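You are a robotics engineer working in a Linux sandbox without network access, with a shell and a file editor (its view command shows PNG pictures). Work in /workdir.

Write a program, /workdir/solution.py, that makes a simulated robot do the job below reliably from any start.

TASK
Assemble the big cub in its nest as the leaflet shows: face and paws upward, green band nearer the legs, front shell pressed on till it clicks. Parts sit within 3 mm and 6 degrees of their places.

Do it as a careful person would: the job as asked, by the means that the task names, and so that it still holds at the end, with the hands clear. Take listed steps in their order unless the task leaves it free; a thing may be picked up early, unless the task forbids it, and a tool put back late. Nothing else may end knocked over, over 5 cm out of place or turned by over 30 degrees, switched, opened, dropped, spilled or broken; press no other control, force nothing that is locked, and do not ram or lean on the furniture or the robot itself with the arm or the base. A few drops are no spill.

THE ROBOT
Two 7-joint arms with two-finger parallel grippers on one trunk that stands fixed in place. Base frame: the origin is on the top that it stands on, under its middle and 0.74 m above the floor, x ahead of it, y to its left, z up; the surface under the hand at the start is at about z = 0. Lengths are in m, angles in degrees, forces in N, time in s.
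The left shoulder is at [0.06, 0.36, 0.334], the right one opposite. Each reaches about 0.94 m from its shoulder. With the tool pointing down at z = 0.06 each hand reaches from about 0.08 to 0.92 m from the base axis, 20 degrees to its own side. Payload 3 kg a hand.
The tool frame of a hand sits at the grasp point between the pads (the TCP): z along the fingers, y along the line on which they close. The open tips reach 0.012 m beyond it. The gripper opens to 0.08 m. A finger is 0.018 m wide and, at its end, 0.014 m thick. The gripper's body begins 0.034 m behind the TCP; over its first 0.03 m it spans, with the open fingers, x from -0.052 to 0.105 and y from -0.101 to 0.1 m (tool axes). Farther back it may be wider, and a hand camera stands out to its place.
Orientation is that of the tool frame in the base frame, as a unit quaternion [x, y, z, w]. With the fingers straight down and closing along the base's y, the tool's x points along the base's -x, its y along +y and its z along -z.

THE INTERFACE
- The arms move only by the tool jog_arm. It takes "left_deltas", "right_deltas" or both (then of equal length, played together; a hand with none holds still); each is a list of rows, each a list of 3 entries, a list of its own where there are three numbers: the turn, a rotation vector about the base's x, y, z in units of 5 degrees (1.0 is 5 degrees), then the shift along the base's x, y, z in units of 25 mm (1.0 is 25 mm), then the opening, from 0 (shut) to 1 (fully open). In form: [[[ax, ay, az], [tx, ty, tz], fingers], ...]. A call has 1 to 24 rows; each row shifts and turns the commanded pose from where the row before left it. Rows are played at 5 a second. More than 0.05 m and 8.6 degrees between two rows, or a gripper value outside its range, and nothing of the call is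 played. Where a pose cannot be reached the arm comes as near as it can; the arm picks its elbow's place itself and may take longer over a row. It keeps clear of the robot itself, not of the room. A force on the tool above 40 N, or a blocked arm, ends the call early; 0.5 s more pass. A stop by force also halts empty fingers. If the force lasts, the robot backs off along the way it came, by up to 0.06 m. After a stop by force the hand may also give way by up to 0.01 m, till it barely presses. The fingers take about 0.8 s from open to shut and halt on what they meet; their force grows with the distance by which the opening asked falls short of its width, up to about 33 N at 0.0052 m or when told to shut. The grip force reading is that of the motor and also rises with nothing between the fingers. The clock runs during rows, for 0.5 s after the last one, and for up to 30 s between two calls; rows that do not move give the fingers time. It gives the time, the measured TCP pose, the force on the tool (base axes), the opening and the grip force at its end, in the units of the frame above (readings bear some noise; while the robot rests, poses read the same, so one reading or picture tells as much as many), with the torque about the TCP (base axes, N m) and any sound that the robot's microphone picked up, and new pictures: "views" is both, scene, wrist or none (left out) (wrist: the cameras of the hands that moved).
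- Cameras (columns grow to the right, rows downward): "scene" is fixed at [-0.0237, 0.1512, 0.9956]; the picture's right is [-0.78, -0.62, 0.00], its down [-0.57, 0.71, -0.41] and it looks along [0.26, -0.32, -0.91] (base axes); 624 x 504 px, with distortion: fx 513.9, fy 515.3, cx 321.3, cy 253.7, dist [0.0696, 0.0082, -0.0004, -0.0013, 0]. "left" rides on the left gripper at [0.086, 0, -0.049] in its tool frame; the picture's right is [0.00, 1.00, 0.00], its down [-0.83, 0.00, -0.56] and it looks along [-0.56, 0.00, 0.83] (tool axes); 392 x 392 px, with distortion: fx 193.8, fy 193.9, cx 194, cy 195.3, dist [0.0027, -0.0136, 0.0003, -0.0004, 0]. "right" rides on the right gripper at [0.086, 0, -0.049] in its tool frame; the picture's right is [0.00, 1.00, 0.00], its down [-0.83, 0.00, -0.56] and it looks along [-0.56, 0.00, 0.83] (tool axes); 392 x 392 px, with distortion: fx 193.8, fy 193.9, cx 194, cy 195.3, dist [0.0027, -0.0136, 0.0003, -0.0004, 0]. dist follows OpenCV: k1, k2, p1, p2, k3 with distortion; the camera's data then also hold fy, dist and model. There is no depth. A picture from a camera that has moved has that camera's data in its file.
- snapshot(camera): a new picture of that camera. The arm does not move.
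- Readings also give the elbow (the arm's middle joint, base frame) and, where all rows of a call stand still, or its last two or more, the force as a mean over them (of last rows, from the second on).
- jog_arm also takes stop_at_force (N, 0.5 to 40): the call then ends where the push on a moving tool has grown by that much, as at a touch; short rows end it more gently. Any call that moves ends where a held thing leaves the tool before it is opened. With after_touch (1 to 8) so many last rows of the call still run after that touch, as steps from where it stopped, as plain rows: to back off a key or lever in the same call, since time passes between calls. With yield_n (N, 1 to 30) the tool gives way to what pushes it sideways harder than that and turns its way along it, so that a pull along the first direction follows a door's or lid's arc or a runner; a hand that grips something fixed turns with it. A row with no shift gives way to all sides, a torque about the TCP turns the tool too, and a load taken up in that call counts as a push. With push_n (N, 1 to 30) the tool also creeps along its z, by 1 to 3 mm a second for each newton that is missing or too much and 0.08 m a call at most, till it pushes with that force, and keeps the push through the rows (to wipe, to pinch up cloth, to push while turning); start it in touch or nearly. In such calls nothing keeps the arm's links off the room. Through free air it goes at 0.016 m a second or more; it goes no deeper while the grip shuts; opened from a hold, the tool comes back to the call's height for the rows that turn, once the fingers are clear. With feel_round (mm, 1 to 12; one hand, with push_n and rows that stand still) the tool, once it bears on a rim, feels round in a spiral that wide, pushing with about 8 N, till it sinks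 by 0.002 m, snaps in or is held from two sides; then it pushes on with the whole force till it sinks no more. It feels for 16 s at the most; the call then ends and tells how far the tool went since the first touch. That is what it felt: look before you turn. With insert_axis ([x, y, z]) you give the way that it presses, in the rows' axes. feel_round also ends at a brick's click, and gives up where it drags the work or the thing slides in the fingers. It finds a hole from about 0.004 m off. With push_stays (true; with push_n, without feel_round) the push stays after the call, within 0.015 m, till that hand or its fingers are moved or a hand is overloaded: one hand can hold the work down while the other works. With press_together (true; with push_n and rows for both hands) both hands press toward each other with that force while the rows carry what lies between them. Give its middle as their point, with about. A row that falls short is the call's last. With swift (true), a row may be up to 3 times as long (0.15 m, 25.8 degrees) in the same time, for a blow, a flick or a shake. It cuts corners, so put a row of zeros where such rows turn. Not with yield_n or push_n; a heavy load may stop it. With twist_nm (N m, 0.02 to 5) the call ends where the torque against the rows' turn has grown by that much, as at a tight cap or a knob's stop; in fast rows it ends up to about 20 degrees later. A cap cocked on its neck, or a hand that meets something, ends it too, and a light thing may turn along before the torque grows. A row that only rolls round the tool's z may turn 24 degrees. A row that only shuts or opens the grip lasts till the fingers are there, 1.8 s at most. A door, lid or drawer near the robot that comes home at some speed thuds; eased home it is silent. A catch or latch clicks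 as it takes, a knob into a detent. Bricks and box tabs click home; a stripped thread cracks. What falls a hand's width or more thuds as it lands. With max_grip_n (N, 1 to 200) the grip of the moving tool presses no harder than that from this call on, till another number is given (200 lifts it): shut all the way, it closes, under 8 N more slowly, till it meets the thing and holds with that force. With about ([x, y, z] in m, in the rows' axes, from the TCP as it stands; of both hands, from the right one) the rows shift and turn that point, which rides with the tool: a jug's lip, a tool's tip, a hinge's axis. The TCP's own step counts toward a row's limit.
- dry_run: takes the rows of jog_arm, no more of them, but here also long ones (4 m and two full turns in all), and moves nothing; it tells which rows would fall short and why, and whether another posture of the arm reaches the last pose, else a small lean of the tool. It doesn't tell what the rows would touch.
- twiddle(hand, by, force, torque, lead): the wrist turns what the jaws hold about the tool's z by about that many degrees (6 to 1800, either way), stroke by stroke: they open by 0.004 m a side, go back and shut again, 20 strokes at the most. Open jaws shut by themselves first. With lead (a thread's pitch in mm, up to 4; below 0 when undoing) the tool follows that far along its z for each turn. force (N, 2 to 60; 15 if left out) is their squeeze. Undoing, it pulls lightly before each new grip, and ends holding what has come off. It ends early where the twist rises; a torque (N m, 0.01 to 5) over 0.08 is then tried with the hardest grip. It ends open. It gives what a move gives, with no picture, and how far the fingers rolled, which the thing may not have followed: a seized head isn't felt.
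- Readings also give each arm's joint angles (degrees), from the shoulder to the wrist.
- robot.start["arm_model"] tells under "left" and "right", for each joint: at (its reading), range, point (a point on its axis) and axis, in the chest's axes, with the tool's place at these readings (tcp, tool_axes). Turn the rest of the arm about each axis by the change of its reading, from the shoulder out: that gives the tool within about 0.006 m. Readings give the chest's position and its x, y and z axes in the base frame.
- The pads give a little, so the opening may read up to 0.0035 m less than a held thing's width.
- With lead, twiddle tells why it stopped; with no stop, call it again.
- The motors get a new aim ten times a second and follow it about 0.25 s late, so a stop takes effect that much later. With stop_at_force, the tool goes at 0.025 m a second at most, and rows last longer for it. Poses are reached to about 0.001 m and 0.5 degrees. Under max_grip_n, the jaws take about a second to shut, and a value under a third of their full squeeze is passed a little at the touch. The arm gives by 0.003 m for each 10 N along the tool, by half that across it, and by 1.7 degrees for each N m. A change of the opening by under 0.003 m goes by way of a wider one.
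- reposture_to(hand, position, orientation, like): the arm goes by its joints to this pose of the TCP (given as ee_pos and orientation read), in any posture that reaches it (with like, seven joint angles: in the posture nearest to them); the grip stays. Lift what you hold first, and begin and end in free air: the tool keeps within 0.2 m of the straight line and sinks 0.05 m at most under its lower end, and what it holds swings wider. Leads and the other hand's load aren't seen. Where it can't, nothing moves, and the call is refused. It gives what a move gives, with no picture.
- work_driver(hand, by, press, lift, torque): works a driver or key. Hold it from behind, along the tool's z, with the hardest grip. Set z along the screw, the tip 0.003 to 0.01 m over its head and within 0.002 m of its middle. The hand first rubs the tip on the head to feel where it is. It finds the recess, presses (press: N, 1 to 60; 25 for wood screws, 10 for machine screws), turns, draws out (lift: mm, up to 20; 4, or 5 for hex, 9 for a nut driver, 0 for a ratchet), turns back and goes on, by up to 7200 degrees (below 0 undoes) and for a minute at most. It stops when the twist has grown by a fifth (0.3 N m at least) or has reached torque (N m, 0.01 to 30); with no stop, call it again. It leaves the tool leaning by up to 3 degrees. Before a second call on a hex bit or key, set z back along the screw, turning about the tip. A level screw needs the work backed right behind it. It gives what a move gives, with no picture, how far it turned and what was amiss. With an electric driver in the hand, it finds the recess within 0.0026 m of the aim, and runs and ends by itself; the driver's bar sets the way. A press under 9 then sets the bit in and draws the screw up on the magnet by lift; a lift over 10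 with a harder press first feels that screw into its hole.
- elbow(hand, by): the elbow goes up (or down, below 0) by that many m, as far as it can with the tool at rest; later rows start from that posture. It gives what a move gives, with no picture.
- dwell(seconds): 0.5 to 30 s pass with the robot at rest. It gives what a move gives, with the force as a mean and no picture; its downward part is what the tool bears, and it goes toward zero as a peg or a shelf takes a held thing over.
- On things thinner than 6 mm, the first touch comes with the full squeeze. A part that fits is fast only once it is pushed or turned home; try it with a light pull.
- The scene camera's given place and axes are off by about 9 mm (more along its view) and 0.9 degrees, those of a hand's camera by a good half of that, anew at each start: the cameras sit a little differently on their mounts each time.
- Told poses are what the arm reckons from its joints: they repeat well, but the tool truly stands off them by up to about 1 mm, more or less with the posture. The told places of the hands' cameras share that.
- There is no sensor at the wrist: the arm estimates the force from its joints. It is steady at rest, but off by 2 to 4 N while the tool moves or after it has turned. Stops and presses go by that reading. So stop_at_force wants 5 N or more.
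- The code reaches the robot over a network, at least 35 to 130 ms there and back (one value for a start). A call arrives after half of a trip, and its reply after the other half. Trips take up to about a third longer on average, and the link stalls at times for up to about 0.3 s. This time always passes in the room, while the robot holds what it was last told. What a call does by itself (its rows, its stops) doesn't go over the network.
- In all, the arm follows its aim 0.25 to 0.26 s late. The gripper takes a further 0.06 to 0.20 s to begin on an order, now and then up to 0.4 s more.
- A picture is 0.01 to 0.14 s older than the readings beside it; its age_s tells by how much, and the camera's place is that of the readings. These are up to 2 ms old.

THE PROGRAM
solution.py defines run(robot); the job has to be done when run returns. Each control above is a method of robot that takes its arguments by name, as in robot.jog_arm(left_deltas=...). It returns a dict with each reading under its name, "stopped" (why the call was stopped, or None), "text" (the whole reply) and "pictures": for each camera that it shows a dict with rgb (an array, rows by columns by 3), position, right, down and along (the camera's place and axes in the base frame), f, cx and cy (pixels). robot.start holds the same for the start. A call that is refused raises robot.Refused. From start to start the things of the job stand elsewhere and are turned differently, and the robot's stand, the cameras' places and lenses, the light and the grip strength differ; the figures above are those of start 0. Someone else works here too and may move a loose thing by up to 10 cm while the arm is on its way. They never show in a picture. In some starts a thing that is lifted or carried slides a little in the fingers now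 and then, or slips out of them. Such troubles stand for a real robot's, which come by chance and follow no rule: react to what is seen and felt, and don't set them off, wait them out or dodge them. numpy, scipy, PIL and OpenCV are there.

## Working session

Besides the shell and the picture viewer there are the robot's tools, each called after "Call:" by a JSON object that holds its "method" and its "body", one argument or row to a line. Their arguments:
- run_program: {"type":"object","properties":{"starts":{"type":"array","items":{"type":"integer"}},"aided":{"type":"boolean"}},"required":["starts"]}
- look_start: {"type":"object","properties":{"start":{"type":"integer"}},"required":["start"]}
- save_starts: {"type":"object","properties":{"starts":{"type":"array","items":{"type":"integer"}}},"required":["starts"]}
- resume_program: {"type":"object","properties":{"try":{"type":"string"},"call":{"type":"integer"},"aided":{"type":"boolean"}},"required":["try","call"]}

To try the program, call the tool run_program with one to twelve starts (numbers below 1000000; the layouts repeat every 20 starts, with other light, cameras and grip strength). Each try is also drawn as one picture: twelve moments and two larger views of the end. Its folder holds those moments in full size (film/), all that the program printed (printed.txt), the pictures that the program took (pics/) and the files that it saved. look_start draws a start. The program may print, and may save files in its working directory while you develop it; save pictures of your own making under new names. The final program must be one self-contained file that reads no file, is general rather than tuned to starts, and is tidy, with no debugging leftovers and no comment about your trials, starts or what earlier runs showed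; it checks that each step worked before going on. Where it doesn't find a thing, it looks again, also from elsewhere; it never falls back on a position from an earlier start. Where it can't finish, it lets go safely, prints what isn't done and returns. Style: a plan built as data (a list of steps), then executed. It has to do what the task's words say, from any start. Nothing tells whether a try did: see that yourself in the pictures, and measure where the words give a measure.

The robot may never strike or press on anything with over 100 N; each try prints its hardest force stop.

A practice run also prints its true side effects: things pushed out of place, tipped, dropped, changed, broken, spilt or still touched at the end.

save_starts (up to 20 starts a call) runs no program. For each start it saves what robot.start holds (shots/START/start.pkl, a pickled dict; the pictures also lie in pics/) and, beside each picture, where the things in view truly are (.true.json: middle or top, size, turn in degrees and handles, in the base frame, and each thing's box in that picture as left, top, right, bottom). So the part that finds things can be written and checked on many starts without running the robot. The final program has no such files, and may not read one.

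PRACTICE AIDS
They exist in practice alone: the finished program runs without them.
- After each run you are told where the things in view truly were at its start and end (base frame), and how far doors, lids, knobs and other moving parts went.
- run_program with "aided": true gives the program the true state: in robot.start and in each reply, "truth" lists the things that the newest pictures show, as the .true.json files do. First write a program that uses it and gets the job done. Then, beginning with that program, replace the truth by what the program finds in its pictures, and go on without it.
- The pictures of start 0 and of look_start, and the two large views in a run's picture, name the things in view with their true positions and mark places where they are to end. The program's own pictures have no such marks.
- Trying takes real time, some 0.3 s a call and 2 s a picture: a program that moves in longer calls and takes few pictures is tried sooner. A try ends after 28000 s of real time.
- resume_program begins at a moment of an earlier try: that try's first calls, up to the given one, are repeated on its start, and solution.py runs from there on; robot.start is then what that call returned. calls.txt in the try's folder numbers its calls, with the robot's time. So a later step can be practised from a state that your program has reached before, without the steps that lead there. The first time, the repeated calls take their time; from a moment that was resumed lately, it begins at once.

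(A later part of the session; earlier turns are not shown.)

```bash
cd /workdir; cat dev/hands.py dev/see.py
```

```text
from room import *


# ---------------------------------------------------------------- the hands

def white_balance(rgb):
    """Gains that give the table its usual colour."""
    gains = np.ones(3)
    for _ in range(2):
        r, g, b = np.moveaxis(rgb * gains, 2, 0)
        table = (b > 1.25 * r) & (g > 30)
        gains = COLOURS[TABLE] / np.median(rgb[table], 0) if table.any() else gains
    return gains.astype(np.float32)


class Look(Picture):
    """A picture from a hand's camera, with what the hand itself hides in it."""

    def __init__(self, data, hand):
        super().__init__(data)
        self.hand, self.tool = hand, self.told @ inv(MOUNT)
        self.fingers = [(finger_shape(hand.read("opening")), self.tool)]
        if hand.balance is None:
            hand.balance = white_balance(self.rgb)
        self.rgb *= hand.balance

    @property
    def eye(self):
        return self.told @ self.hand.correction

    def read_at(self, image, points):
        """An image's values where points of the room show in it; 0 beyond its border."""
        pixels = np.rint(self.project(apply(inv(self.eye), points))).astype(int)
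        x, y = np.moveaxis(np.clip(pixels, -1, self.size) + 1, -1, 0)
        return np.pad(image, 1)[y, x]

    def point_at(self, pixel, height):
        ray = self.eye[:3, :3] @ self.rays(pixel)
        return self.eye[:3, 3] + ray * (height - self.eye[2, 3]) / min(ray[2], -1e-3)

    def paints(self, items=()):
        """The colour that each pixel has if only the fingers and these shapes are on the table."""
        items = [(shape, inv(self.eye) @ place) for shape, place in [*items, *self.fingers]]
        return Drawing(self, items, (np.zeros(2), self.size - 1), 1).paint


class Hand:
    """One arm: where it is, where it may go, and its moves."""

    CLEAR = 0.008  # the room that a moving hand leaves round itself

    def __init__(self, robot, side, readings, room):
        self.robot, self.side, self.readings, self.room = robot, side, readings, room
        self.linkage = Linkage(robot.start, side)
        self.other = None
        self.aim, self.opening = self.tool, FULL_OPENING  # as last ordered
        self.correction = np.eye(4)  # from the camera's told pose to its true one
        self.balance = None
        self.heard = ""  # all sounds since this was last cleared
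        self.load = np.zeros((0, 3))  # points of what it holds, in the tool frame
        self.rng = np.random.default_rng(0)
        self.home = shift(0.3, 0.36 if side == "left" else -0.36, 0.5) @ DOWN
        self.home_posture = self.linkage.solve(self.home, [0, -55, 0, 140, 0, 95, 0])[0][0]

    def read(self, name):
        return np.array(self.readings[f"{self.side}_{name}"])

    @property
    def tool(self):
        return pose(Rotation.from_quat(self.read("orientation")).as_matrix(), self.read("ee_pos"))

    @property
    def posture(self):
        return self.read("joint angles")

    def call(self, control, **arguments):
        try:
            reply = getattr(self.robot, control)(**arguments)
        except self.robot.Refused as refusal:
            raise Trouble(f"the robot refused {control}: {refusal}") from refusal
        self.readings.update(reply)
        self.heard += str(reply.get("heard") or "")
        return reply

    def look(self):
        return Look(self.call("snapshot", camera=self.side)["pictures"][self.side], self)

    # -- where it may go

    def tool_slack(self, gap, tools, opening, load, margin):
        """How much more room than they need the hand, the fingers and the load have at these tool poses."""
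        fingers = np.concatenate([FINGER_BALLS * (1, side, 1, 1) + (0, side * opening / 2, 0, 0) for side in (1, -1)])
        small = np.concatenate([fingers, np.c_[load, 0 * load[:, 0]]])
        centres, palm = apply(tools, small[:, :3]), apply(tools, HAND_BALLS[:, :3])
        feet = [hand.linkage for hand in (self, self.other)]
        feet = [np.concatenate([getattr(k, what)[k.link == 0] for k in feet]) for what in ("balls", "radii")]
        whole, radii = np.concatenate([centres, palm], 1), np.r_[small[:, 3], HAND_BALLS[:, 3]]
        return np.minimum.reduce([gap(centres, small[:, 3]) - margin, gap(palm, HAND_BALLS[:, 3]) - 0.005,
                                  (mast_gap(whole) - radii).min(1), ball_gaps(whole, radii, *feet) - 0.005])

    def arm_slack(self, gap, postures, other_posture):
        """The same for the arm's links, and the tool's poses."""
        tools, balls = self.linkage.body(postures)
        links = (self.linkage.link >= 2) & (self.linkage.link < 7)
        other = self.other.linkage
        return np.minimum(gap(balls[:, links], self.linkage.radii[links]) - 0.012,
                          self.linkage.own_gap(balls, other.body(other_posture)[1][0], other.radii)), tools

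    def follow(self, gap, chains, seeds):
        """For chains of tool poses, each begun near its seed: the first posture, its cost and the least slack."""
        kin, cost, least, first = self.linkage, 0, 1, None
        for k in range(chains.shape[1]):
            found, reached = kin.solve(chains[:, k], seeds, 12 if k else 25)
            slack = np.where(reached, self.arm_slack(gap, found, self.other.home_posture)[0], -1)
            spare = np.minimum(found - kin.limits[:, 0], kin.limits[:, 1] - found)
            own = 1500 * np.maximum(0.045 - slack, 0) + 2 * np.maximum((10, 10, 10, 6, 10, 10, 12) - spare, 0).sum(1)
            own += np.maximum(np.abs(found - seeds).max(1) - 20, 0) if k else 0
            cost, least = cost + own / chains.shape[1], np.minimum(least, slack)
            seeds, first = found, found if first is None else first
        return first, cost + 0.2 * np.abs(first[:, [2, 4]]).sum(1) + 0.01 * np.abs(first - self.posture).sum(1), least

    def postures_for(self, chains):
        """For each chain of tool poses the best posture to begin it in, and its cost (infinite where none will do)."""
        chains, tries, kin, gap = np.array(chains), 24, self.linkage, self.room.survey()
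        reach = chains[:, 0, :2, 3] - kin.pivots[0, :2]
        seeds = np.tile([0.0, 10, 0, 150, 0, 25, 0], (len(chains), tries, 1))
        seeds[..., 2] = np.r_[0, 0, self.rng.uniform(-80, 80, tries - 2)]
        seeds[..., 0] = np.degrees(np.arctan2(reach[:, 1:], reach[:, :1])) * kin.axes[0, 2] - seeds[..., 2]
        seeds[..., 4] = np.r_[[0] * 14, self.rng.uniform(-160, 160, tries - 14)]
        seeds[..., 6] = np.tile([-130, 40], tries // 2)
        rows = np.arange(len(chains))[:, None]
        for scatter in (20, 8, 0):
            first, cost, least = self.follow(gap, np.repeat(chains, tries, 0), seeds.reshape(-1, 7))
            first, cost = first.reshape(-1, tries, 7), (cost + 1000 * (least <= 0)).reshape(-1, tries)
            best = np.argsort(cost, 1)[:, :4]
            seeds = np.tile(first[rows, best], (1, tries // 4, 1))
            seeds[:, 4:] += self.rng.normal(0, scatter, seeds[:, 4:].shape)
        return seeds[:, 0], np.where(cost.min(1) < 1000, cost.min(1), np.inf)

    # -- moves

    def travel(self, aim, posture):
        """Goes through free air, by a planned route, to a tool pose in the given posture."""
        gap = self.room.survey(floor=0.03)

        def slack(postures):
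            links, tools = self.arm_slack(gap, postures, self.other.posture)
            return np.minimum(links - 0.02, self.tool_slack(gap, tools, float(self.read("opening")), self.load, self.CLEAR))

        route = find_route(self.linkage, slack, self.posture, posture, len(self.load) > 0, self.rng)
        stops = [stop for a, b in zip(route, route[1:]) for stop in np.linspace(
            a, b, int((np.abs(b - a) / ([45] * 6 + [200])).max()) + 2)[1:]]
        for stop, tool in zip(stops, [*self.linkage.tool(stops)[:-1], aim]):
            reply = self.call("reposture_to", hand=self.side, position=tool[:3, 3].tolist(), like=stop.tolist(),
                              orientation=Rotation.from_matrix(tool[:3, :3]).as_quat().tolist())
            self.aim = self.tool if reply["stopped"] else tool
            if reply["stopped"] or np.abs(self.posture - stop).max() > 12:
                raise Trouble(f"the {self.side} arm left its route: {reply['stopped']}")

    def go(self, aims, extra_costs=0):
        """Travels to the cheapest of some tool poses that it can get to."""
        aims, gap = np.array(aims), self.room.survey()
        free = self.tool_slack(gap, aims, self.opening, self.load, self.CLEAR) > 0
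        if free.any():
            postures, costs = self.postures_for(aims[free, None])
            costs = costs + np.broadcast_to(extra_costs, free.shape)[free]
            for best in np.argsort(costs)[:min(3, np.isfinite(costs).sum())]:
                try:
                    return self.travel(aims[free][best], postures[best])
                except Trouble as trouble:
                    print(trouble)
        raise Trouble(f"the {self.side} hand could not get where it should")

    @property
    def parked(self):
        return np.linalg.norm(self.tool[:3, 3] - self.home[:3, 3]) < 0.07

    def park(self):
        if not self.parked:
            self.go([shift(x, 0, z) @ self.home for x, z in ((0, 0), (-0.02, 0.04), (0.03, -0.04))], (0, 50, 50))

    def gaze(self, eye, target, opening=0.0):
        """A picture taken from one point towards another."""
        along = np.subtract(target, eye) / np.linalg.norm(np.subtract(target, eye))
        right = np.cross((1, 0, 0), along)
        right /= np.linalg.norm(right)
        camera = pose(np.stack([right, np.cross(along, right), along], 1), eye)
        rolls = np.array([0, 25, -25, 55, -55, 90, -90, 135, -135, 180])
        self.other.park()
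        if opening != self.opening:
            self.glide(opening=opening)
        self.go([camera @ turn("z", roll) @ inv(MOUNT) for roll in rolls], 0.5 * np.abs(rolls))
        self.glide()
        return self.look()

    def rows(self, aim, step):
        offset = aim[:3, 3] - self.aim[:3, 3]
        spin = Rotation.from_matrix(aim[:3, :3] @ self.aim[:3, :3].T).as_rotvec(degrees=True)
        count = min(int(max(np.linalg.norm(offset) / step, np.linalg.norm(spin) / 6)) + 1, 20)
        return [[(spin / 5 / count).tolist(), (offset / 0.025 / count).tolist(), self.opening / FULL_OPENING]] * count

    def glide(self, aim=None, opening=None, step=0.015, rest=0, **options):
        """A short straight move, then some rows at rest. Tells why it was stopped, if it was."""
        aim = self.aim if aim is None else aim
        self.opening = self.opening if opening is None else float(min(opening, FULL_OPENING))
        rows = self.rows(aim, step) + self.rows(self.aim, step) * rest
        stopped = self.call("jog_arm", **{f"{self.side}_deltas": rows}, views="none", **options)["stopped"]
        self.aim = self.tool if stopped else aim
        return stopped
from hands import *


# ---------------------------------------------------------------- fitting shapes to pictures

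TRUST = np.ones((OTHER + 1, OTHER + 1))  # how much an edge between two colours counts
for pair, trust in (((BORE, TABLE), 0), ((BORE, PLATE), 0), ((BORE, MARK), 0), ((PLATE, TABLE), 0), ((CREAM, MARK), 0),
                    ((RIM, MARK), 0), ((RIM, CREAM), 0.3), ((PURPLE, CREAM), 0.3), ((PURPLE, TABLE), 0.3)):
    TRUST[pair] = TRUST[pair[::-1]] = trust
JITTER = np.diag([0.15 * MM] * 3 + [0.0007] * 3 + [0.08]) ** 2  # of one picture: shift, turn and bloom (pixels)


def spreads(along, across, up, roll, pitch, yaw):
    """How far a guess may be off in its own frame, given in mm and degrees."""
    return np.r_[np.array([along, across, up]) * MM, np.radians([roll, pitch, yaw])]


def compare(look, shape, place, others, reach):
    """Normal equations for the twist, in the camera's frame, that lays a shape's outline on the picture's edges.

    Also gives how much of the outline is to be seen and how much of it lies on an edge, in pixels."""
    view = inv(look.eye)
    items = [(s, view @ m) for s, m in [(shape, place), *others, *look.fingers]]
    edge = Drawing(look, items, look.window(apply(items[0][1], shape.points), 8), 3).outline([0], 1.5)
    trust = TRUST[edge["inner"], edge["outer"]]
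    if not trust.any():
        return np.zeros((6, 6)), np.zeros(6), np.zeros(2)
    at, inner, outer, normal = (edge[k][trust > 0] for k in ("place", "inner", "outer", "normal"))
    offset, strength = find_edges(look, look.project(at), normal, inner, outer, reach)
    bloom = np.sign(COLOURS[inner].sum(1) - COLOURS[outer].sum(1))
    normal = normal * look.focal
    slope = np.c_[normal, -(normal * at[:, :2]).sum(1) / at[:, 2]] / at[:, 2:]
    jacobian, error, trust = np.c_[slope, np.cross(at, slope), bloom], offset - 0.12 * bloom, trust[trust > 0]
    weight = trust * np.clip(strength / 15, 0, 1) / (1 + (error / (0.2 * reach)) ** 2) / 0.36
    normals = jacobian.T @ (jacobian * weight[:, None])
    soften = np.linalg.inv(np.eye(7) + normals @ JITTER)
    return ((soften @ normals)[:6, :6], (soften @ jacobian.T @ (weight * error))[:6],
            np.array([trust.sum(), trust @ ((np.abs(error) < 0.8) & (strength > 4))]))


class Fit:
    """The pose in which a shape best explains a picture. The spread is taken about a frame of the shape."""

    def __init__(self, look, shape, guess, spread, others=(), reach=3.0, about=np.eye(4)):
        scaled = carried(inv(about)) / np.asarray(spread)[:, None]
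        self.place, prior = guess, scaled.T @ scaled
        for reach in np.geomspace(reach, 1.5, int(2.5 + 2.5 * np.log(reach))):
            normals, pull, counts = compare(look, shape, self.place, others, reach)
            carry = carried(inv(look.eye) @ self.place)
            pull = carry.T @ pull - prior @ untwist(inv(guess) @ self.place)
            self.place = self.place @ twist(np.linalg.solve(prior + carry.T @ normals @ carry, pull))
        self.seen, self.match = counts[0], counts[1] / (counts[0] + 10)


def calibrate(hand, sightings):
    """From pictures of the nest, each with the pose fitted to it: how the hand's camera truly sits, and the nest."""
    views = [(look, inv(look.eye) @ place, *compare(look, NEST, place, (), 1.5)[:2])
             for look, place in sightings]
    prior = np.diag(np.r_[spreads(5, 5, 12, 0.7, 0.7, 0.7), spreads(50, 50, 0.01, 0.01, 0.01, 20)] ** -2.0)
    guess = nest = level(sightings[-1][1])
    for _ in range(4):
        normals, pull = prior.copy(), -prior @ np.r_[untwist(hand.correction), untwist(inv(guess) @ nest)]
        for look, fitted, a, b in views:
            expected = inv(look.eye) @ nest
            carry = np.c_[-np.eye(6), carried(expected)]
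            normals += carry.T @ a @ carry
            pull += carry.T @ (b + a @ untwist(fitted @ inv(expected)))
        step = np.linalg.solve(normals, pull)
        hand.correction, nest = hand.correction @ twist(step[:6]), nest @ twist(step[6:])
    return nest
```

```bash
cd /workdir; cat dev/find.py dev/dbg.py
```

```text
from see import *


# ---------------------------------------------------------------- finding things in pictures

def ramp(values, low, high):
    return np.clip((values - low) / (high - low), 0, 1)


def widen(image, pixels):
    return cv2.dilate(image.astype(np.float32), np.ones((2 * pixels + 1,) * 2))


def hues(look):
    """For each pixel: how warm, how green and how bright it is."""
    r, g, b = np.moveaxis(np.maximum(cv2.GaussianBlur(look.rgb, (0, 0), 0.6), 0) + 3, 2, 0)
    return (r - b) / (r + b), (2 * g - r - b) / (2 * g + r + b), (r + g + b) / 3


def find_leaflet(looks):
    """The middle of the leaflet's lower edge, as a pose; None if there is no such edge."""
    maps = []
    for look in looks:
        warm, _, bright = hues(look)
        paper = ramp(warm, -0.15, -0.05) * ramp(bright, 70, 100)
        maps.append((paper - ramp(warm, -0.12, -0.2)) * (look.paints() == TABLE))
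    along, up = np.linspace(-0.2, 0.2, 21), np.linspace(0.01, 0.12, 6)
    best, grids = np.array([0.42, 0.03, 0]), ((0.2, 0.3, 24), (0.02, 0.03, 3))
    for span, margins in zip(grids, ((0.012,), (0.003, 0.006))):
        pairs = [[(0, y, m * side) for y in along] + [(0, e * (0.21 - m * side), z) for e in (1, -1) for z in up]
                 for side in (1, -1) for m in margins]
        points = apply(turn("y", LEAFLET_LEAN), np.concatenate(pairs))
        tries = best + np.mgrid[-1:1:41j, -1:1:31j, -1:1:13j].reshape(3, -1).T * span
        seen = apply(np.array([turn("z", yaw) for yaw in tries[:13, 2]]), points) + (tries[::13] * (1, 1, 0))[:, None, None]
        score = sum(look.read_at(m, seen.reshape(-1, 3)).reshape(len(tries), 2, -1).mean(2) @ (1, -1)
                    for look, m in zip(looks, maps))
        best = tries[score.argmax()]
    return flat(*best) if score.max() > 0.25 * len(looks) else None


def find_nest(look):
    """The nest as one picture shows it, by the marks on its top; None if it doesn't."""
    cell, half = 0.003, 150
    grid = np.dstack([*(np.mgrid[-half:half, -half:half] * cell), np.full((2 * half, 2 * half), NEST_TOP * MM)])
    plate = np.mgrid[-24:31, -25:26].transpose(1, 2, 0) * cell / MM
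    marks = np.any([np.linalg.norm((plate - (x, y)) @ turn("z", yaw)[:2, :2] / (a, b), axis=2) < 1
                    for x, y, a, b, yaw in MARKS], 0)
    pattern = np.where(marks, 1 / marks.sum(), -1 / (~marks).sum()).astype(np.float32)
    warm, _, bright = hues(look)
    light = ((2 * ramp(bright, 90, 150) - 1) * ramp(warm, -0.2, -0.1) * (look.paints() == TABLE)).astype(np.float32)
    tries = []
    for yaw in range(0, 360, 6):
        frame = flat(0.25, 0, yaw)
        score = cv2.matchTemplate(look.read_at(light, apply(frame, grid)), pattern, cv2.TM_CCORR)
        i, j = np.unravel_index(score.argmax(), score.shape)
        tries.append((score[i, j], frame @ shift((i - half + 24) * cell, (j - half + 25) * cell)))
    guess = max(tries, key=lambda t: t[0])[1]
    fit = Fit(look, NEST, guess, spreads(15, 15, 20, 1, 1, 5), reach=12)
    return fit.place if fit.match > 0.75 else None


# What each colour shows: a part, green, purple and tan.
SIGNS = np.zeros((OTHER + 1, 4), np.float32)
SIGNS[[CREAM, RIM, TAN, BROWN, GREEN, PURPLE], 0] = SIGNS[GREEN, 1] = SIGNS[PURPLE, 2] = SIGNS[TAN, 3] = 1


class Part:
    """A part where it was last seen; its doubt is the size of a pixel there."""

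    def __init__(self, kind, place, doubt=0.0):
        self.kind, self.place, self.doubt = kind, place, doubt

    @property
    def bulk(self):
        return apply(self.place, self.kind.bulk)

    @property
    def item(self):
        return self.kind.shape, self.place


class Finder:
    """Finds the loose parts in a picture. Known are the shapes and poses of what else may show in it."""

    def __init__(self, look, known, floor_at, expected=()):
        self.look, self.known, self.floor_at, self.expected = look, known, floor_at, expected
        warm, green, bright = hues(look)
        paints = look.paints(known)
        cream = ramp(cv2.GaussianBlur(warm, (0, 0), 0.8), 0.055, 0.085) * ramp(bright, 40, 70)
        glare = widen(cream, 10) * ramp(bright, 100, 130) * (1 - widen(paints == MARK, 3))
        colours = [ramp(green, 0.07, 0.13) * ramp(bright, 20, 35), ramp(-green, 0.05, 0.13) * ramp(bright, 25, 45)]
        part = np.maximum.reduce([np.maximum(widen(cream, 1), glare) * ramp(warm, -0.13, 0.02), *colours])
        part = cv2.morphologyEx(part, cv2.MORPH_CLOSE, np.ones((3, 3)), iterations=2)
        self.signs = np.dstack([part, *colours, ramp(warm, 0.16, 0.25) * part]).astype(np.float32)
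        self.open = np.isin(paints, (TABLE, PLATE, MARK))
        self.bare = ((warm < -0.17) & (green < 0.1) & (paints == TABLE)) | (np.isin(paints, (PLATE, MARK)) & (part < 0.2))

    def parts(self):
        look, found = self.look, []
        left = ((self.signs[..., 0] > 0.5) & self.open).astype(np.uint8)
        rays = look.rays(np.dstack(np.indices(left.shape)[::-1])) @ look.eye[:3, :3].T
        depth = (look.eye[2, 3] - 0.012) / np.maximum(-rays[..., 2], 1e-3)
        spots, size = look.eye[:3, 3] + rays * depth[..., None], depth / look.focal[0]
        left[(np.linalg.norm(rays, axis=2) > -2.5 * rays[..., 2]) | (np.abs(spots[..., 1]) > 0.55)] = 0
        for _ in range(60):
            girth = cv2.distanceTransform(left, cv2.DIST_L2, 5) * size
            y, x = (int(k) for k in np.unravel_index(girth.argmax(), girth.shape))
            if girth[y, x] < 0.0055:
                break
            around = cv2.circle(0 * left, (x, y), int((girth[y, x] + 0.012) / size[y, x]), 1, 2) > 0
            part = self.identify((x, y), girth[y, x]) if self.bare[around].mean() > 0.3 else None
            cv2.circle(left, (x, y), int((girth[y, x] + 0.004) / size[y, x]), 0, -1)
            if part is not None:
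                found.append(part)
                covered = look.paints([part.item]) != TABLE
                self.open &= ~covered
                left[widen(covered, 2) > 0] = 0
        return found

    def identify(self, pixel, girth):
        """The part, and its pose, that best explains the patch round a pixel; None if none does."""
        look = self.look
        floor = self.floor_at(look.point_at(pixel, 0.03))
        spot = look.point_at(pixel, floor + 0.012)
        size = apply(inv(look.eye), spot)[2] / look.focal[0]
        slide = int(0.012 / size) + 1
        gains = np.pad((2 * self.signs - 1) * self.open[..., None], [(slide, slide)] * 2 + [(0, 0)])
        tries = []
        for kind in KINDS.values():
            for rest in kind.rests if kind.girth[0] < girth < kind.girth[1] else ():
                rest = shift(*-apply(rest, kind.bulk)[:2]) @ rest
                turned = [self.overlay(gains, slide, Part(kind, flat(*spot[:2], yaw, floor) @ rest, size))
                          for yaw in range(0, 360, 15)]
                best = max(range(24), key=lambda k: turned[k][0])
                tries += [turned[best], max((turned[(best + k) % 24] for k in range(11, 14)), key=lambda t: t[0])]
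        tries = [self.overlay(gains, slide, part)[1] for score, part in tries if score > 0.75 * max(t[0] for t in tries)]
        tries += [Part(old.kind, old.place, size) for old in self.expected if np.linalg.norm(old.bulk - spot) < 0.025]
        score, part = max(((self.refine(part), part) for part in tries), key=lambda t: t[0], default=(0, None))
        return part if score > 0 else None

    def signs_of(self, part, scale):
        shape, view = part.kind.shape, inv(self.look.eye) @ part.place
        drawing = Drawing(self.look, [(shape, view)], self.look.window(apply(view, shape.sketch), 4), scale)
        return drawing.origin.astype(int), SIGNS[drawing.paint]

    def overlay(self, gains, slide, part):
        """Slides a part to where it fits the colours best, and tells how well it does."""
        (x, y), signs = self.signs_of(part, 1)
        score = cv2.matchTemplate(gains[y:y + signs.shape[0] + 2 * slide, x:x + signs.shape[1] + 2 * slide], signs,
                                  cv2.TM_CCORR)
        dy, dx = np.unravel_index(cv2.GaussianBlur(score, (0, 0), slide / 8).argmax(), score.shape)
        pixel = self.look.project(apply(inv(self.look.eye), part.bulk)) + (dx - slide, dy - slide)
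        part.place = shift(*self.look.point_at(pixel, part.bulk[2]) - part.bulk) @ part.place
        return score.max(), part

    def refine(self, part):
        """Lays a part's outline on the edges, and tells how much it then explains; 0 if it doesn't fit."""
        about = pose(part.place[:3, :3].T, part.kind.bulk)
        for _ in range(3):
            fit = Fit(self.look, part.kind.shape, part.place, spreads(4, 4, 0.4, 0.5, 0.5, 10), self.known,
                      np.clip(0.004 / part.doubt, 2.5, 10), about)
            step = (apply(fit.place, part.kind.bulk) - part.bulk) * (1, 1, 0)
            spin = turn("z", yaw_of(fit.place @ inv(part.place)))
            part.place = shift(*part.bulk + step) @ spin @ shift(*-part.bulk) @ part.place
            if not 0.3 < fit.match < 0.8 or np.linalg.norm(step) < 0.5 * part.doubt:
                break
        part.place = fit.place
        (x, y), signs = self.signs_of(part, 2)
        signs = cv2.GaussianBlur(signs, (0, 0), 1.4)[::2, ::2]
        window = np.s_[y:y + signs.shape[0], x:x + signs.shape[1]]
        shown = signs * self.open[window][..., None]
        score = ((2 * self.signs[window] - signs) * shown).sum((0, 1)) @ (1, 2, 2, 1)
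        whole = shown[..., 0].sum() / (signs[..., 0].sum() + 1e-6)
        part.doubt /= (whole * fit.match) ** 2 + 1e-6
        good = score > 0.7 * (signs * shown).sum() and fit.match > 0.55 and whole > 0.7
        return score * (0.5 + fit.match) * good
import pickle,builtins,time,traceback,sys
np.set_printoptions(suppress=True,linewidth=170)
def fmt(X): return f"{(X[:3,3]*1000).round(1)} {Rotation.from_matrix(X[:3,:3]).as_euler('ZYX',degrees=True).round(1)}"
OUT=None; LOG=[]; CUR={}; SUMMARY=[]
def dbg(*a):
    builtins.print(f"{CUR['job'].hands['left'].readings['time']:6.1f} c{CUR.get('n',0)}",*a,file=OUT,flush=True)
def print(*a,**k):
    dbg('##',*a); SUMMARY.append(' '.join(map(str,a))[:110])
def _wrap(cls,name,before=None,after=None):
    f=getattr(cls,name)
    def g(self,*a,**k):
        if before: before(self,*a,**k)
        r=f(self,*a,**k)
        if after: after(self,r,*a,**k)
        return r
    g.__name__=f.__name__; setattr(cls,name,g)
def _caller(): 
    return [f.name for f in traceback.extract_stack() if f.name not in('g','_caller','<lambda>','_fit','_look','_call','_call2')]
def _look(h,k):
    j=CUR['job']; p=dict(h.readings['pictures'][h.side])
    p.update(tag='/'.join(_caller()[-2:]),side=h.side,opening=float(h.read('opening')),H=h.correction.copy(),truth=h.readings.get('truth'),nest=j.nest,leaflet=j.leaflet,
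      fitted={n:x.place for n,x in j.fitted.items()},held=(j.held.kind.name,j.grasp.frame) if j.held else None,loose=[(x.kind.name,x.place) for x in j.loose],call=CUR.get('n',0))
    LOG.append(p); k.number=len(LOG)-1; dbg('look',len(LOG)-1,p['tag'],h.side)
    for t in p['truth'] or ():
        if 'cub' in t['name'] and 'leaflet' not in t['name'] and 'nest' not in t['name'] or 'shell' in t['name']:
            if t['tilt']>15 and not (j.held and np.linalg.norm(np.array(t['centre'])-h.tool[:3,3])<0.04): dbg('   TILTED',t['name'],t['centre'],t['yaw'],t['tilt'])
    if p['truth'] and j.held:
        dbg('   truth',[(t['centre'],t['yaw'],t['tilt']) for t in p['truth'] if j.held.kind.name in t['name'] and np.linalg.norm(np.array(t['centre'])-h.tool[:3,3])<0.06])
def _fit(f,r,look,shape,guess,*a,**k):
    who=_caller()[-1]
    if who not in('refine','sight_nest','find_nest','<genexpr>'): dbg('   fit',who,([n for n,x in KINDS.items() if x.shape is shape]+['nest'])[0],fmt(f.place),'moved',fmt(inv(guess)@f.place),f'm {f.match:.2f} seen {f.seen:.0f}')
def _call(h,r,control,**k):
    CUR['n']=CUR.get('n',0)+1
    if control!='snapshot': dbg('      ',control[:3],h.side[0],_caller()[-2],fmt(h.tool@DOWN),'F',h.read('ft_force'),'op',h.read('opening'),h.posture.round().astype(int) if control[0]=='r' else '',r.get('stopped') or '',r.get('heard') or '')
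    if r.get('heard') and r['heard']!='snap': SUMMARY.append('heard '+str(r['heard']))
_wrap(Hand,'look',after=_look); _wrap(Fit,'__init__',after=_fit); _wrap(Hand,'call',after=_call)
_wrap(Job,'__init__',after=lambda j,r,robot:CUR.update(job=j))
_wrap(Job,'notice',after=lambda j,r,look:dbg('   notice',getattr(look,'number',0),[(p.kind.name,fmt(p.place),float(round(p.doubt*1000,1))) for p in r],'missing',[k.name for k in j.missing()]))
_wrap(Job,'choose',after=lambda j,r,name:dbg('=== choose',name,fmt(r[0].place),r[1].key,round(r[1].cost),r[1].opening))
_wrap(Job,'gauge',after=lambda j,r,*a,**k:dbg('   grasp',fmt(j.grasp.frame@DOWN),'part',fmt(j.held.place)))
_wrap(Job,'set_aside',before=lambda j:print('set aside'))
_wrap(Job,'calibrate_camera',after=lambda j,r,side:dbg('=== cal',side,fmt(j.hands[side].correction),'nest',fmt(j.nest)))
_run=run
def run(robot):
    global OUT
    OUT=open('out.txt','w'); t=time.process_time()
    try: _run(robot)
    except Exception: builtins.print(traceback.format_exc()[-900:])
    finally: pickle.dump(LOG,open('log.pkl','wb'))
    j=CUR['job']
    SUMMARY.append('yaws '+' '.join(f"{yaw_of(inv(j.nest@IN_POCKET@SEATS[n][1])@p.place):.0f}" for n,p in j.fitted.items()))
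    for n,p in j.fitted.items(): dbg('final',n,fmt(inv(j.nest@IN_POCKET@SEATS[n][1])@p.place))
    builtins.print(' | '.join(SUMMARY)[-900:],f'cpu {time.process_time()-t:.0f}')
_oc=Hand.call
def _call2(h,control,**k):
    try: return _oc(h,control,**k)
    except Trouble:
        CUR['n']=CUR.get('n',0)+1
        if 'like' in k: dbg('REFUSED',h.side,h.posture.round().astype(int).tolist(),np.round(k['like']).astype(int).tolist(),h.other.posture.round().astype(int).tolist())
        raise
Hand.call=_call2
```

```bash
cd /workdir; cat dev/job.py
```

```text
from find import *


# ---------------------------------------------------------------- the job

SEATS = {"back shell": (BACK, np.eye(4)),  # in the leaflet's order, and in the back shell's frame
         **{name: (KINDS[name.split()[-1]], flat(x * MM, y * MM, yaw, 0.008)) for name, (x, y, yaw) in POSTS.items()},
         "front shell": (FRONT, shift(z=SHELL_RIM * MM))}
IN_POCKET = shift(z=POCKET_FLOOR * MM)

# Where a camera goes to look the table over: the hand, its eye and the point on the table that it looks at.
OUTLOOKS = [("left", (0.17, 0.12, 0.4), (0.31, 0.12)), ("right", (0.17, -0.1, 0.4), (0.31, -0.1)),
            ("right", (0.2, 0.16, 0.27), (0.1, 0.18)), ("left", (0.2, -0.14, 0.27), (0.1, -0.17)),
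            ("right", (0.24, -0.17, 0.27), (0.35, -0.17)), ("left", (0.27, 0.27, 0.27), (0.35, 0.28)),
            ("right", (0.22, 0.02, 0.25), (0.3, 0.02)), ("left", (0.3, 0.36, 0.33), (0.35, 0.42)),
            ("right", (0.28, -0.33, 0.33), (0.3, -0.36)), ("right", (0.1, 0.14, 0.36), (-0.04, 0.14)),
            ("left", (0.1, -0.14, 0.36), (-0.04, -0.14))]
NEST_VIEWS = [(-0.08, 0.02, 0.17), (0.0, 0.1, 0.17), (0.02, -0.1, 0.17), (0.05, 0.0, 0.18), (-0.03, 0.0, 0.22),
              (-0.06, -0.09, 0.2), (-0.06, 0.09, 0.2)]  # eyes, from the nest's middle

GRIP_FORCE = 20  # N
HOVER = 0.035  # how far over a part the hand stops to look
CARRY = 0.026  # how far over its seat a part is brought
SLIDES = [np.eye(4), *(m for k in (1, -1) for m in (shift(x=0.004 * k), shift(z=0.004 * k), turn("y", 12 * k)))]


class Grasp:
    """A way to hold a part. Frame is the tool's pose, and pinch where the pads meet it, both in the part's frame."""

    def __init__(self, hand, frame, pinch, width, cost, key):
        self.hand, self.frame, self.pinch, self.width, self.cost, self.key = hand, frame, pinch, width, cost, key
        self.opening = self.posture = None


def grasps_of(kind, hand):
    for number, (hold, width, cost) in enumerate(kind.holds):
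        for about, lean in itertools.product((0, 180), (0, -12, 12, -25, 25, -40, 40)):
            a = np.radians(lean)
            frame = hold @ shift(z=TIP * (np.cos(a) - 1) + 0.009 * abs(np.sin(a))) @ turn("z", about) @ turn("y", lean)
            blind = 0 if kind in (BACK, FRONT) else about / 3
            yield Grasp(hand, frame @ DOWN, level(hold, kind.bulk[2]), width, cost + blind + abs(lean),
                        (hand.side, kind.name, number, about, lean))


class Job:
    def __init__(self, robot):
        self.room, readings = Room(), dict(robot.start)
        self.hands = {side: Hand(robot, side, readings, self.room) for side in ("left", "right")}
        self.hands["left"].other, self.hands["right"].other = self.hands["right"], self.hands["left"]
        self.nest = self.leaflet = None
        self.outlooks = []  # the first pictures of the table
        self.loose, self.fitted = [], {}  # the parts on the table, and those on their seats
        self.held = self.grasp = None
        self.last_seen = []  # where parts went missing
        self.trying, self.failures = None, collections.Counter()  # of grasps

    # -- what is where

    @property
    def clicked(self):
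        return any("snap" in hand.heard for hand in self.hands.values())

    def scene(self, *without):
        """The shapes and poses of all that is known, the nest first, but for some parts."""
        parts = [*self.fitted.values(), *self.loose, *([self.held] if self.held else [])]
        return [(NEST, self.nest), (LEAFLET, self.leaflet @ turn("y", LEAFLET_LEAN)),
                *(part.item for part in parts if part not in without)]

    def floor_at(self, point):
        return NEST_TOP * MM * (box_gap(apply(inv(self.nest), point * (1, 1, 0)), *NEST_BOX) < 0)

    def update_room(self):
        self.room.clouds = {part: apply(part.place, part.kind.shape.cloud) for part in [*self.loose, *self.fitted.values()]}

    def seat(self, name):
        """Where a part belongs. Limbs and the head share out any skew of the back shell in the nest."""
        if name == "back shell":
            return self.nest @ IN_POCKET
        skew = 0 if name == "front shell" else self.skew("back shell")
        return self.fitted["back shell"].place @ SEATS[name][1] @ turn("z", -skew / 2)

    def skew(self, name):
        return yaw_of(inv(self.seat(name)) @ self.fitted[name].place)

    def seated(self, name, part):
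        error = inv(self.seat(name)) @ part.place
        return part.kind is SEATS[name][0] and np.linalg.norm(error[:3, 3]) < 0.0028 and tilt_of(error) < 7 and \
            abs(yaw_of(error)) < 14

    def sight_nest(self, look):
        """Moves the nest, with all that is in it, to where this picture shows it: each arm reckons a little off."""
        fit = Fit(look, NEST, self.nest, spreads(1.5, 1.5, 1, 0.1, 0.1, 0.5), self.scene()[1:], 5)
        if fit.match > 0.5:
            step = level(fit.place, fit.place[2, 3]) @ inv(self.nest)
            self.nest = step @ self.nest
            for part in self.fitted.values():
                part.place = step @ part.place

    def notice(self, look):
        """Brings the list of loose parts up to date with a picture, and gives those that it shows."""
        finder = Finder(look, self.scene(*self.loose), self.floor_at, self.loose)
        seen = finder.parts()
        for old in list(self.loose):
            same = [part for part in seen if np.linalg.norm(part.bulk - old.bulk) < 0.02]
            if same and old.doubt < 0.8 * same[0].doubt and np.linalg.norm(same[0].bulk - old.bulk) < 0.004:
                seen.remove(same[0])
            elif same or look.read_at(cv2.erode(finder.bare.astype(np.uint8), np.ones((5, 5))), old.bulk):
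                self.loose.remove(old)
                self.last_seen += [] if same else [old.bulk]
        self.loose += seen
        self.update_room()
        return seen

    def missing(self):
        wanted = collections.Counter(kind for name, (kind, _) in SEATS.items() if name not in self.fitted)
        return wanted - collections.Counter(part.kind for part in self.loose)

    def search(self):
        """Looks from ever more places till every part is accounted for."""
        near = [(side, (x + dx, y, 0.24), (x, y)) for x, y, _ in self.last_seen[-1:] for dx in (-0.04, 0.06)
                for side in sorted(self.hands, key=lambda s: self.hands[s].parked)]
        for side, eye, target in near + OUTLOOKS:
            if not self.missing():
                break
            with contextlib.suppress(Trouble):
                self.notice(self.hands[side].gaze(eye, (*target, 0)))
        self.last_seen = []

    # -- the first steps

    def draw_back(self):
        for hand in self.hands.values():
            if hand.tool[0, 3] > 0.32:
                hand.glide(shift(-0.02, 0, 0.03) @ hand.aim)
                hand.glide(shift(0.3, hand.aim[1, 3], 0.42) @ DOWN, step=0.025)
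        if any(hand.tool[0, 3] > 0.32 for hand in self.hands.values()):
            raise Trouble("the hands did not come back from the leaflet")

    def find_fixtures(self):
        self.outlooks = []
        for side, eye, target in OUTLOOKS:
            with contextlib.suppress(Trouble):
                self.outlooks.append(self.hands[side].gaze(eye, (*target, 0), opening=0))
                nest = find_nest(self.outlooks[-1])
                self.nest = self.nest if nest is None else level(nest)
            if len(self.outlooks) > 1 and self.nest is not None and self.set_fixtures():
                return
        raise Trouble("found no nest or no leaflet")

    def set_fixtures(self):
        self.leaflet = find_leaflet(self.outlooks)
        if self.leaflet is not None:
            self.room.set_leaflet(self.leaflet @ shift(-0.003), 0.215)
            self.room.boxes["nest"] = (self.nest, *NEST_BOX)
            self.room.boxes["nest's lugs"] = (self.nest, (-0.013, -0.098, -1), (0.013, 0.098, 0.007))
        return self.leaflet is not None

    def calibrate_camera(self, side):
        hand, sightings, middle = self.hands[side], [], self.nest[:3, 3]
        for offset in NEST_VIEWS:
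            with contextlib.suppress(Trouble):
                look = hand.gaze(middle + offset, middle + (0.03, 0, 0), opening=FULL_OPENING)
                place = find_nest(look)
                sightings += [] if place is None else [(look, place)]
            if len(sightings) == 4:
                self.nest = calibrate(hand, sightings)
                return
        raise Trouble(f"the {side} camera did not see the nest from enough sides")

    def find_parts(self):
        if not self.set_fixtures():
            raise Trouble("found no leaflet")
        for look in self.outlooks:
            self.notice(look)
        self.search()
        if self.missing():
            print("not found yet:", ", ".join(kind.name for kind in self.missing()))
        self.room.boxes.pop("parts not seen yet", None)

    # -- choosing grasps

    def usable(self, grasps, place, heights, without, spare=0.0):
        """Copies of those grasps that can reach a part at this place, with opening, posture and cost."""
        gap, no_load, found = self.room.survey(without), np.zeros((0, 3)), []
        for hand in self.hands.values():
            chains, copies = [], []
            for grasp in (g for g in grasps if g.hand is hand):
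                chain = np.array([shift(z=h) @ place @ grasp.frame for h in heights])
                for play, cost in ((0.014, 0), (0.009, 15), (0.005, 40)):
                    slack = hand.tool_slack(gap, chain, grasp.width + play, no_load, spare).min()
                    if slack > 0:
                        copies.append(copy.copy(grasp))
                        copies[-1].opening, copies[-1].cost = grasp.width + play, grasp.cost + cost
                        chains.append(chain)
                        break
            for grasp, posture, cost in zip(copies, *hand.postures_for(chains) if chains else ((), ())):
                grasp.posture, grasp.cost = posture, grasp.cost + cost
                found += [grasp] if np.isfinite(cost) else []
        return sorted(found, key=lambda g: g.cost)

    def choose(self, name):
        """The loose part for a seat and the grasp to take it by."""
        kind = SEATS[name][0]
        grasps = [grasp for hand in self.hands.values() for grasp in grasps_of(kind, hand)]
        for grasp in grasps:
            grasp.cost += 70 * self.failures[grasp.key]
        seated = {g.key: g for g in self.usable(grasps, self.seat(name), (CARRY, 0), ())}
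        options = []
        for part in (p for p in self.loose if p.kind is kind):
            for grasp in self.usable(grasps, part.place, (HOVER, 0), [part]):
                options.append((grasp.cost + (seated[grasp.key].cost if grasp.key in seated else 600), part, grasp))
        if not options:
            raise Trouble(f"found no {kind.name} that a hand can take")
        return min(options, key=lambda option: option[0])[1:]

    # -- taking a part

    def hover(self, part, grasp):
        """Goes over a part and gives a picture of it."""
        hand, self.trying = grasp.hand, grasp.key
        hand.other.park()
        hand.glide(opening=grasp.opening)
        hand.travel(shift(z=HOVER) @ part.place @ grasp.frame, grasp.posture)
        hand.glide(opening=grasp.width + 0.03, rest=1)
        return hand.look()

    def grip(self, part, grasp):
        """Goes down round a part and shuts the fingers on it."""
        hand, kind, aim = grasp.hand, part.kind, part.place @ grasp.frame
        if hand.glide(shift(z=0.02) @ aim, opening=grasp.opening) or hand.glide(aim, step=0.004, stop_at_force=8):
            raise Trouble(f"the fingers met something on their way to the {kind.name}")
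        look = hand.look()
        fit = Fit(look, kind.shape, part.place, spreads(2, 2, 0.5, 1, 1, 3), self.scene(part), 6, shift(*kind.bulk))
        if fit.match < 0.45 or not alike(part, fit.place, 0.004, 8):
            self.forget(part)
            raise Trouble(f"the {kind.name} is not between the fingers")
        part.place = fit.place
        aside = (inv(look.tool) @ part.place @ grasp.pinch)[1, 3]
        if abs(aside) > 0.4 * MM:
            hand.glide(hand.aim @ shift(y=aside), rest=1)
        hand.glide(opening=0, max_grip_n=GRIP_FORCE, rest=2)
        grasp.frame = inv(part.place) @ hand.tool
        grasp.frame = grasp.frame @ shift(y=(inv(grasp.frame) @ grasp.pinch)[1, 3])
        self.unlist(part)
        self.held, self.grasp = part, grasp
        self.check_grip()

    def unlist(self, part):
        self.loose = [other for other in self.loose if other is not part]
        self.fitted = {name: other for name, other in self.fitted.items() if other is not part}
        self.update_room()

    def forget(self, part):
        self.unlist(part)
        self.last_seen.append(part.bulk)

    def fetch(self, name):
        before, grasp = self.choose(name)
        self.notice(self.hover(before, grasp))
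        part = min(self.loose, key=lambda p: np.linalg.norm(p.bulk - before.bulk), default=None)
        if part is None or part.kind is not before.kind or not alike(part, before.place, 0.012, 15):
            self.trying = None
            raise Trouble(f"the {before.kind.name} is not as it was last seen")
        self.grip(part, grasp)
        grasp.hand.glide(shift(z=HOVER) @ grasp.hand.aim, step=0.008, rest=1)
        self.gauge(grasp.hand.look(), settling=True)

    def gripping(self):
        return abs(self.grasp.hand.read("opening") - self.grasp.width + 0.001) < 0.004

    def check_grip(self):
        if not self.gripping():
            raise Trouble(f"the {self.held.kind.name} is not in the fingers")

    def gauge(self, look, settling=False):
        """Measures how the held part sits in the fingers."""
        self.check_grip()
        part, grasp, others = self.held, self.grasp, self.scene(self.held)
        shape, pinch, guess = part.kind.shape, grasp.pinch, look.tool @ inv(grasp.frame)
        loosely = spreads(1, 0.2, 1, part.kind.roll, 2, 0.5 + part.kind.roll / 8)
        fit = Fit(look, shape, guess, loosely if settling else spreads(0.4, 0.1, 0.4, 0.3, 1, 0.2), others,
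                  4 if settling else 2.5, pinch)
        if fit.match < 0.75:
            slid = max((Fit(look, shape, guess @ pinch @ slide @ inv(pinch), loosely * (3, 1, 3, 1, 3, 1), others, 6, pinch)
                        for slide in SLIDES), key=lambda f: f.match)
            fit = slid if slid.match > fit.match + 0.15 else fit
        if fit.match < 0.35:
            raise Trouble(f"cannot see how the {part.kind.name} sits in the fingers")
        part.place, grasp.frame = fit.place, inv(fit.place) @ look.tool
        grasp.hand.load = apply(inv(grasp.frame), shape.sketch)

    # -- putting it in

    def sight_seat(self, name, look):
        self.sight_nest(look)
        if name != "back shell":
            shell = self.fitted["back shell"]
            fit = Fit(look, BACK.shape, shell.place, spreads(0.5, 0.5, 0.1, 0.1, 0.1, 0.7), self.scene(shell), 3)
            shell.place = level(fit.place, self.seat("back shell")[2, 3]) if fit.match > 0.4 else shell.place
        return self.seat(name)

    def deliver(self, name):
        part, grasp, hand = self.held, self.grasp, self.grasp.hand
        reach = self.usable([grasp], self.seat(name), (CARRY, 0), (), -0.0015) if part.kind is SEATS[name][0] else []
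        if not reach or self.failures[grasp.key] > 2:
            return self.set_aside()
        self.trying = grasp.key
        hand.travel(shift(z=CARRY) @ self.seat(name) @ grasp.frame, reach[0].posture)
        hand.glide(rest=1)
        for height in (0.016, 0.009, 0.009):
            look = hand.look()
            self.gauge(look)
            seat = self.sight_seat(name, look)
            if hand.glide(seat @ shift(z=height) @ inv(part.place) @ hand.aim, step=0.004, rest=2, stop_at_force=10):
                raise Trouble(f"the {part.kind.name} did not get to its seat")
        self.lower(0.009, press=name == "front shell")
        self.gauge(hand.look(), settling=True)
        if not alike(part, seat, 0.0035, 10) and not self.clicked:
            raise Trouble(f"the {part.kind.name} does not go down onto its seat")
        self.fitted[name], part.place = part, seat
        self.inspect(self.release(reach[0].opening))
        if name not in self.fitted:
            raise Trouble(f"the {name} did not stay on its seat")

    def lower(self, depth, press=False):
        """Lowers the held part till it bears, or presses it home."""
        hand = self.grasp.hand
        top, idle = hand.aim, hand.read("ft_force")[2]
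        for down in depth + np.r_[-5, -2, 0:12 if press else 2] * MM:
            hand.glide(shift(z=-down) @ top, step=0.004, rest=2)
            self.check_grip()
            if hand.read("ft_force")[2] - idle > (4 if not press else 8 if self.clicked else 25):
                break

    def release(self, opening):
        """Lets go, rises, and gives a picture from there."""
        hand = self.grasp.hand
        hand.glide(opening=opening, rest=2)
        hand.load, self.held, self.grasp = hand.load[:0], None, None
        hand.glide(shift(z=HOVER) @ hand.aim, step=0.008)
        hand.glide(opening=opening + 0.03, rest=1)
        return hand.look()

    def inspect(self, look):
        """Measures in a picture how the parts put in so far lie, and strikes off those that are not on their seats."""
        self.sight_nest(look)
        for name in [name for name in SEATS if name in self.fitted]:
            part = self.fitted[name]
            spread = spreads(0.7, 0.7, 0.3, 0.5, 0.5, 2) if part.kind is BACK else spreads(0.7, 0.7, 1, 2, 2, 3)
            fit = Fit(look, part.kind.shape, part.place, spread, self.scene(part), 5)
            if fit.seen < 60:
                continue
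            if fit.match > 0.4:
                part.place = fit.place
            if not self.clicked and (fit.match <= 0.4 or not self.seated(name, part)):
                print(f"the {name} is off its seat")
                self.forget(part)
                self.loose += [Part(part.kind, part.place, 1)] if fit.match > 0.6 else []
                break
            if part.kind is BACK:
                part.place = level(part.place, self.seat(name)[2, 3])
        self.update_room()

    def set_aside(self):
        """Puts the held part down on a free patch of the table."""
        part, grasp, hand = self.held, self.grasp, self.grasp.hand
        spots = np.mgrid[0.2:self.leaflet[0, 3] - 0.07:0.02, -0.28:0.29:0.02, 0:1].reshape(3, -1).T
        free = np.minimum.reduce([box_gap(apply(inv(self.nest), spots), *NEST_BOX) - 0.02,
                                  *(np.linalg.norm(spots - p.bulk, axis=1) - 0.035 for p in self.loose)])
        order = np.argsort(0.05 * np.linalg.norm(spots - (0.3, 0, 0), axis=1) - np.minimum(free, 0.06))
        for spot in spots[order[free[order] > 0.04]][:40:4]:
            places = [flat(*spot[:2], yaw) @ shift(*-part.kind.bulk[:2]) for yaw in range(0, 360, 45)]
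            options = [(g, place) for place in places for g in self.usable([grasp], place, (HOVER, 0), (), -0.0015)]
            if options:
                reach, place = min(options, key=lambda option: option[0].cost)
                hand.travel(shift(z=HOVER) @ place @ grasp.frame, reach.posture)
                hand.glide(rest=1)
                self.gauge(hand.look())
                hand.glide(shift(z=0.009) @ place @ inv(part.place) @ hand.aim, step=0.004, rest=2, stop_at_force=10)
                self.lower(0.009)
                part.place, part.doubt = place, 1
                self.loose.append(part)
                return self.notice(self.release(reach.opening))
        raise Trouble(f"found no room to put the {part.kind.name} down")

    def fit(self, name):
        """Puts a part on its seat, after any earlier one that has come off again."""
        for _ in range(2 * len(SEATS)):
            empty = [seat for seat in list(SEATS)[:list(SEATS).index(name) + 1] if seat not in self.fitted]
            if not empty:
                return
            if self.held is not None:
                self.deliver(empty[0])
                continue
            self.search()
            part = next((part for part in self.loose if self.seated(empty[0], part)), None)
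            if part is None:
                self.fetch(empty[0])
            else:
                self.unlist(part)
                self.fitted[empty[0]] = part
        raise Trouble(f"the {name} is still not in")

    def straighten(self, name):
        """Turns a part on its seat till it points the right way."""
        part = self.fitted[name]
        grasps = [grasp for hand in self.hands.values() for grasp in grasps_of(part.kind, hand)]
        for grasp in self.usable(grasps, part.place, (HOVER, 0), [part])[:1]:
            self.inspect(self.hover(part, grasp))
            if name in self.fitted and abs(self.skew(name)) > 1.5:
                self.grip(part, grasp)
                self.fitted[name] = part
                step = part.place @ turn("z", -self.skew(name)) @ inv(part.place)
                grasp.hand.glide(step @ grasp.hand.aim, step=0.001, rest=2, stop_at_force=10)
                part.place = step @ part.place
                self.inspect(self.release(grasp.opening))

    def true_up(self):
        for name in SEATS:
            for _ in range(2):
                if name in self.fitted and name != "front shell" and abs(self.skew(name)) > (2.5 if name == "back shell" else 3):
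                    print(f"the {name} is turned by {self.skew(name):.1f} degrees")
                    self.straighten(name)

    def press_home(self):
        if not self.clicked:
            raise Trouble("no click")

    def stand_clear(self):
        for hand in self.hands.values():
            hand.park()

    def recover(self):
        """After trouble: finds out whether a part is still held, and brings the hands up."""
        self.failures[self.trying] += 1
        for hand in self.hands.values():
            hand.aim = hand.tool
        if self.held is not None:
            hand = self.grasp.hand
            hand.glide(rest=4)
            if self.held in self.fitted.values():
                self.inspect(self.release(self.grasp.opening))
            elif not self.gripping():
                self.last_seen.append(hand.tool[:3, 3])
                self.notice(self.release(0.03))
        for hand in self.hands.values():
            if hand.aim[2, 3] < 0.05:
                hand.glide(shift(z=HOVER) @ hand.aim, step=0.008)


def alike(part, place, distance, degrees):
    return (np.linalg.norm(part.bulk - apply(place, part.kind.bulk)) < distance
            and angle_of(inv(place) @ part.place) < degrees)


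PLAN = [(Job.draw_back,), (Job.find_fixtures,), (Job.calibrate_camera, "right"), (Job.calibrate_camera, "left"),
        (Job.find_parts,), (Job.fit, "back shell"), (Job.true_up,), (Job.fit, "left leg"), (Job.fit, "right leg"),
        (Job.fit, "left arm"), (Job.fit, "right arm"), (Job.fit, "head"), (Job.true_up,), (Job.fit, "front shell"),
        (Job.press_home,), (Job.true_up,), (Job.stand_clear,)]
TRIES = 6


def run(robot):
    job = Job(robot)
    for number, (action, *arguments) in enumerate(PLAN):
        for _ in range(TRIES):
            try:
                action(job, *arguments)
                break
            except Trouble as trouble:
                print(trouble)
                with contextlib.suppress(Trouble):
                    job.recover()
        else:
            print("not done:", ", ".join(" ".join([a.__name__.replace("_", " "), *rest]) for a, *rest in PLAN[number:]))
            return
    print("the cub is assembled")
```

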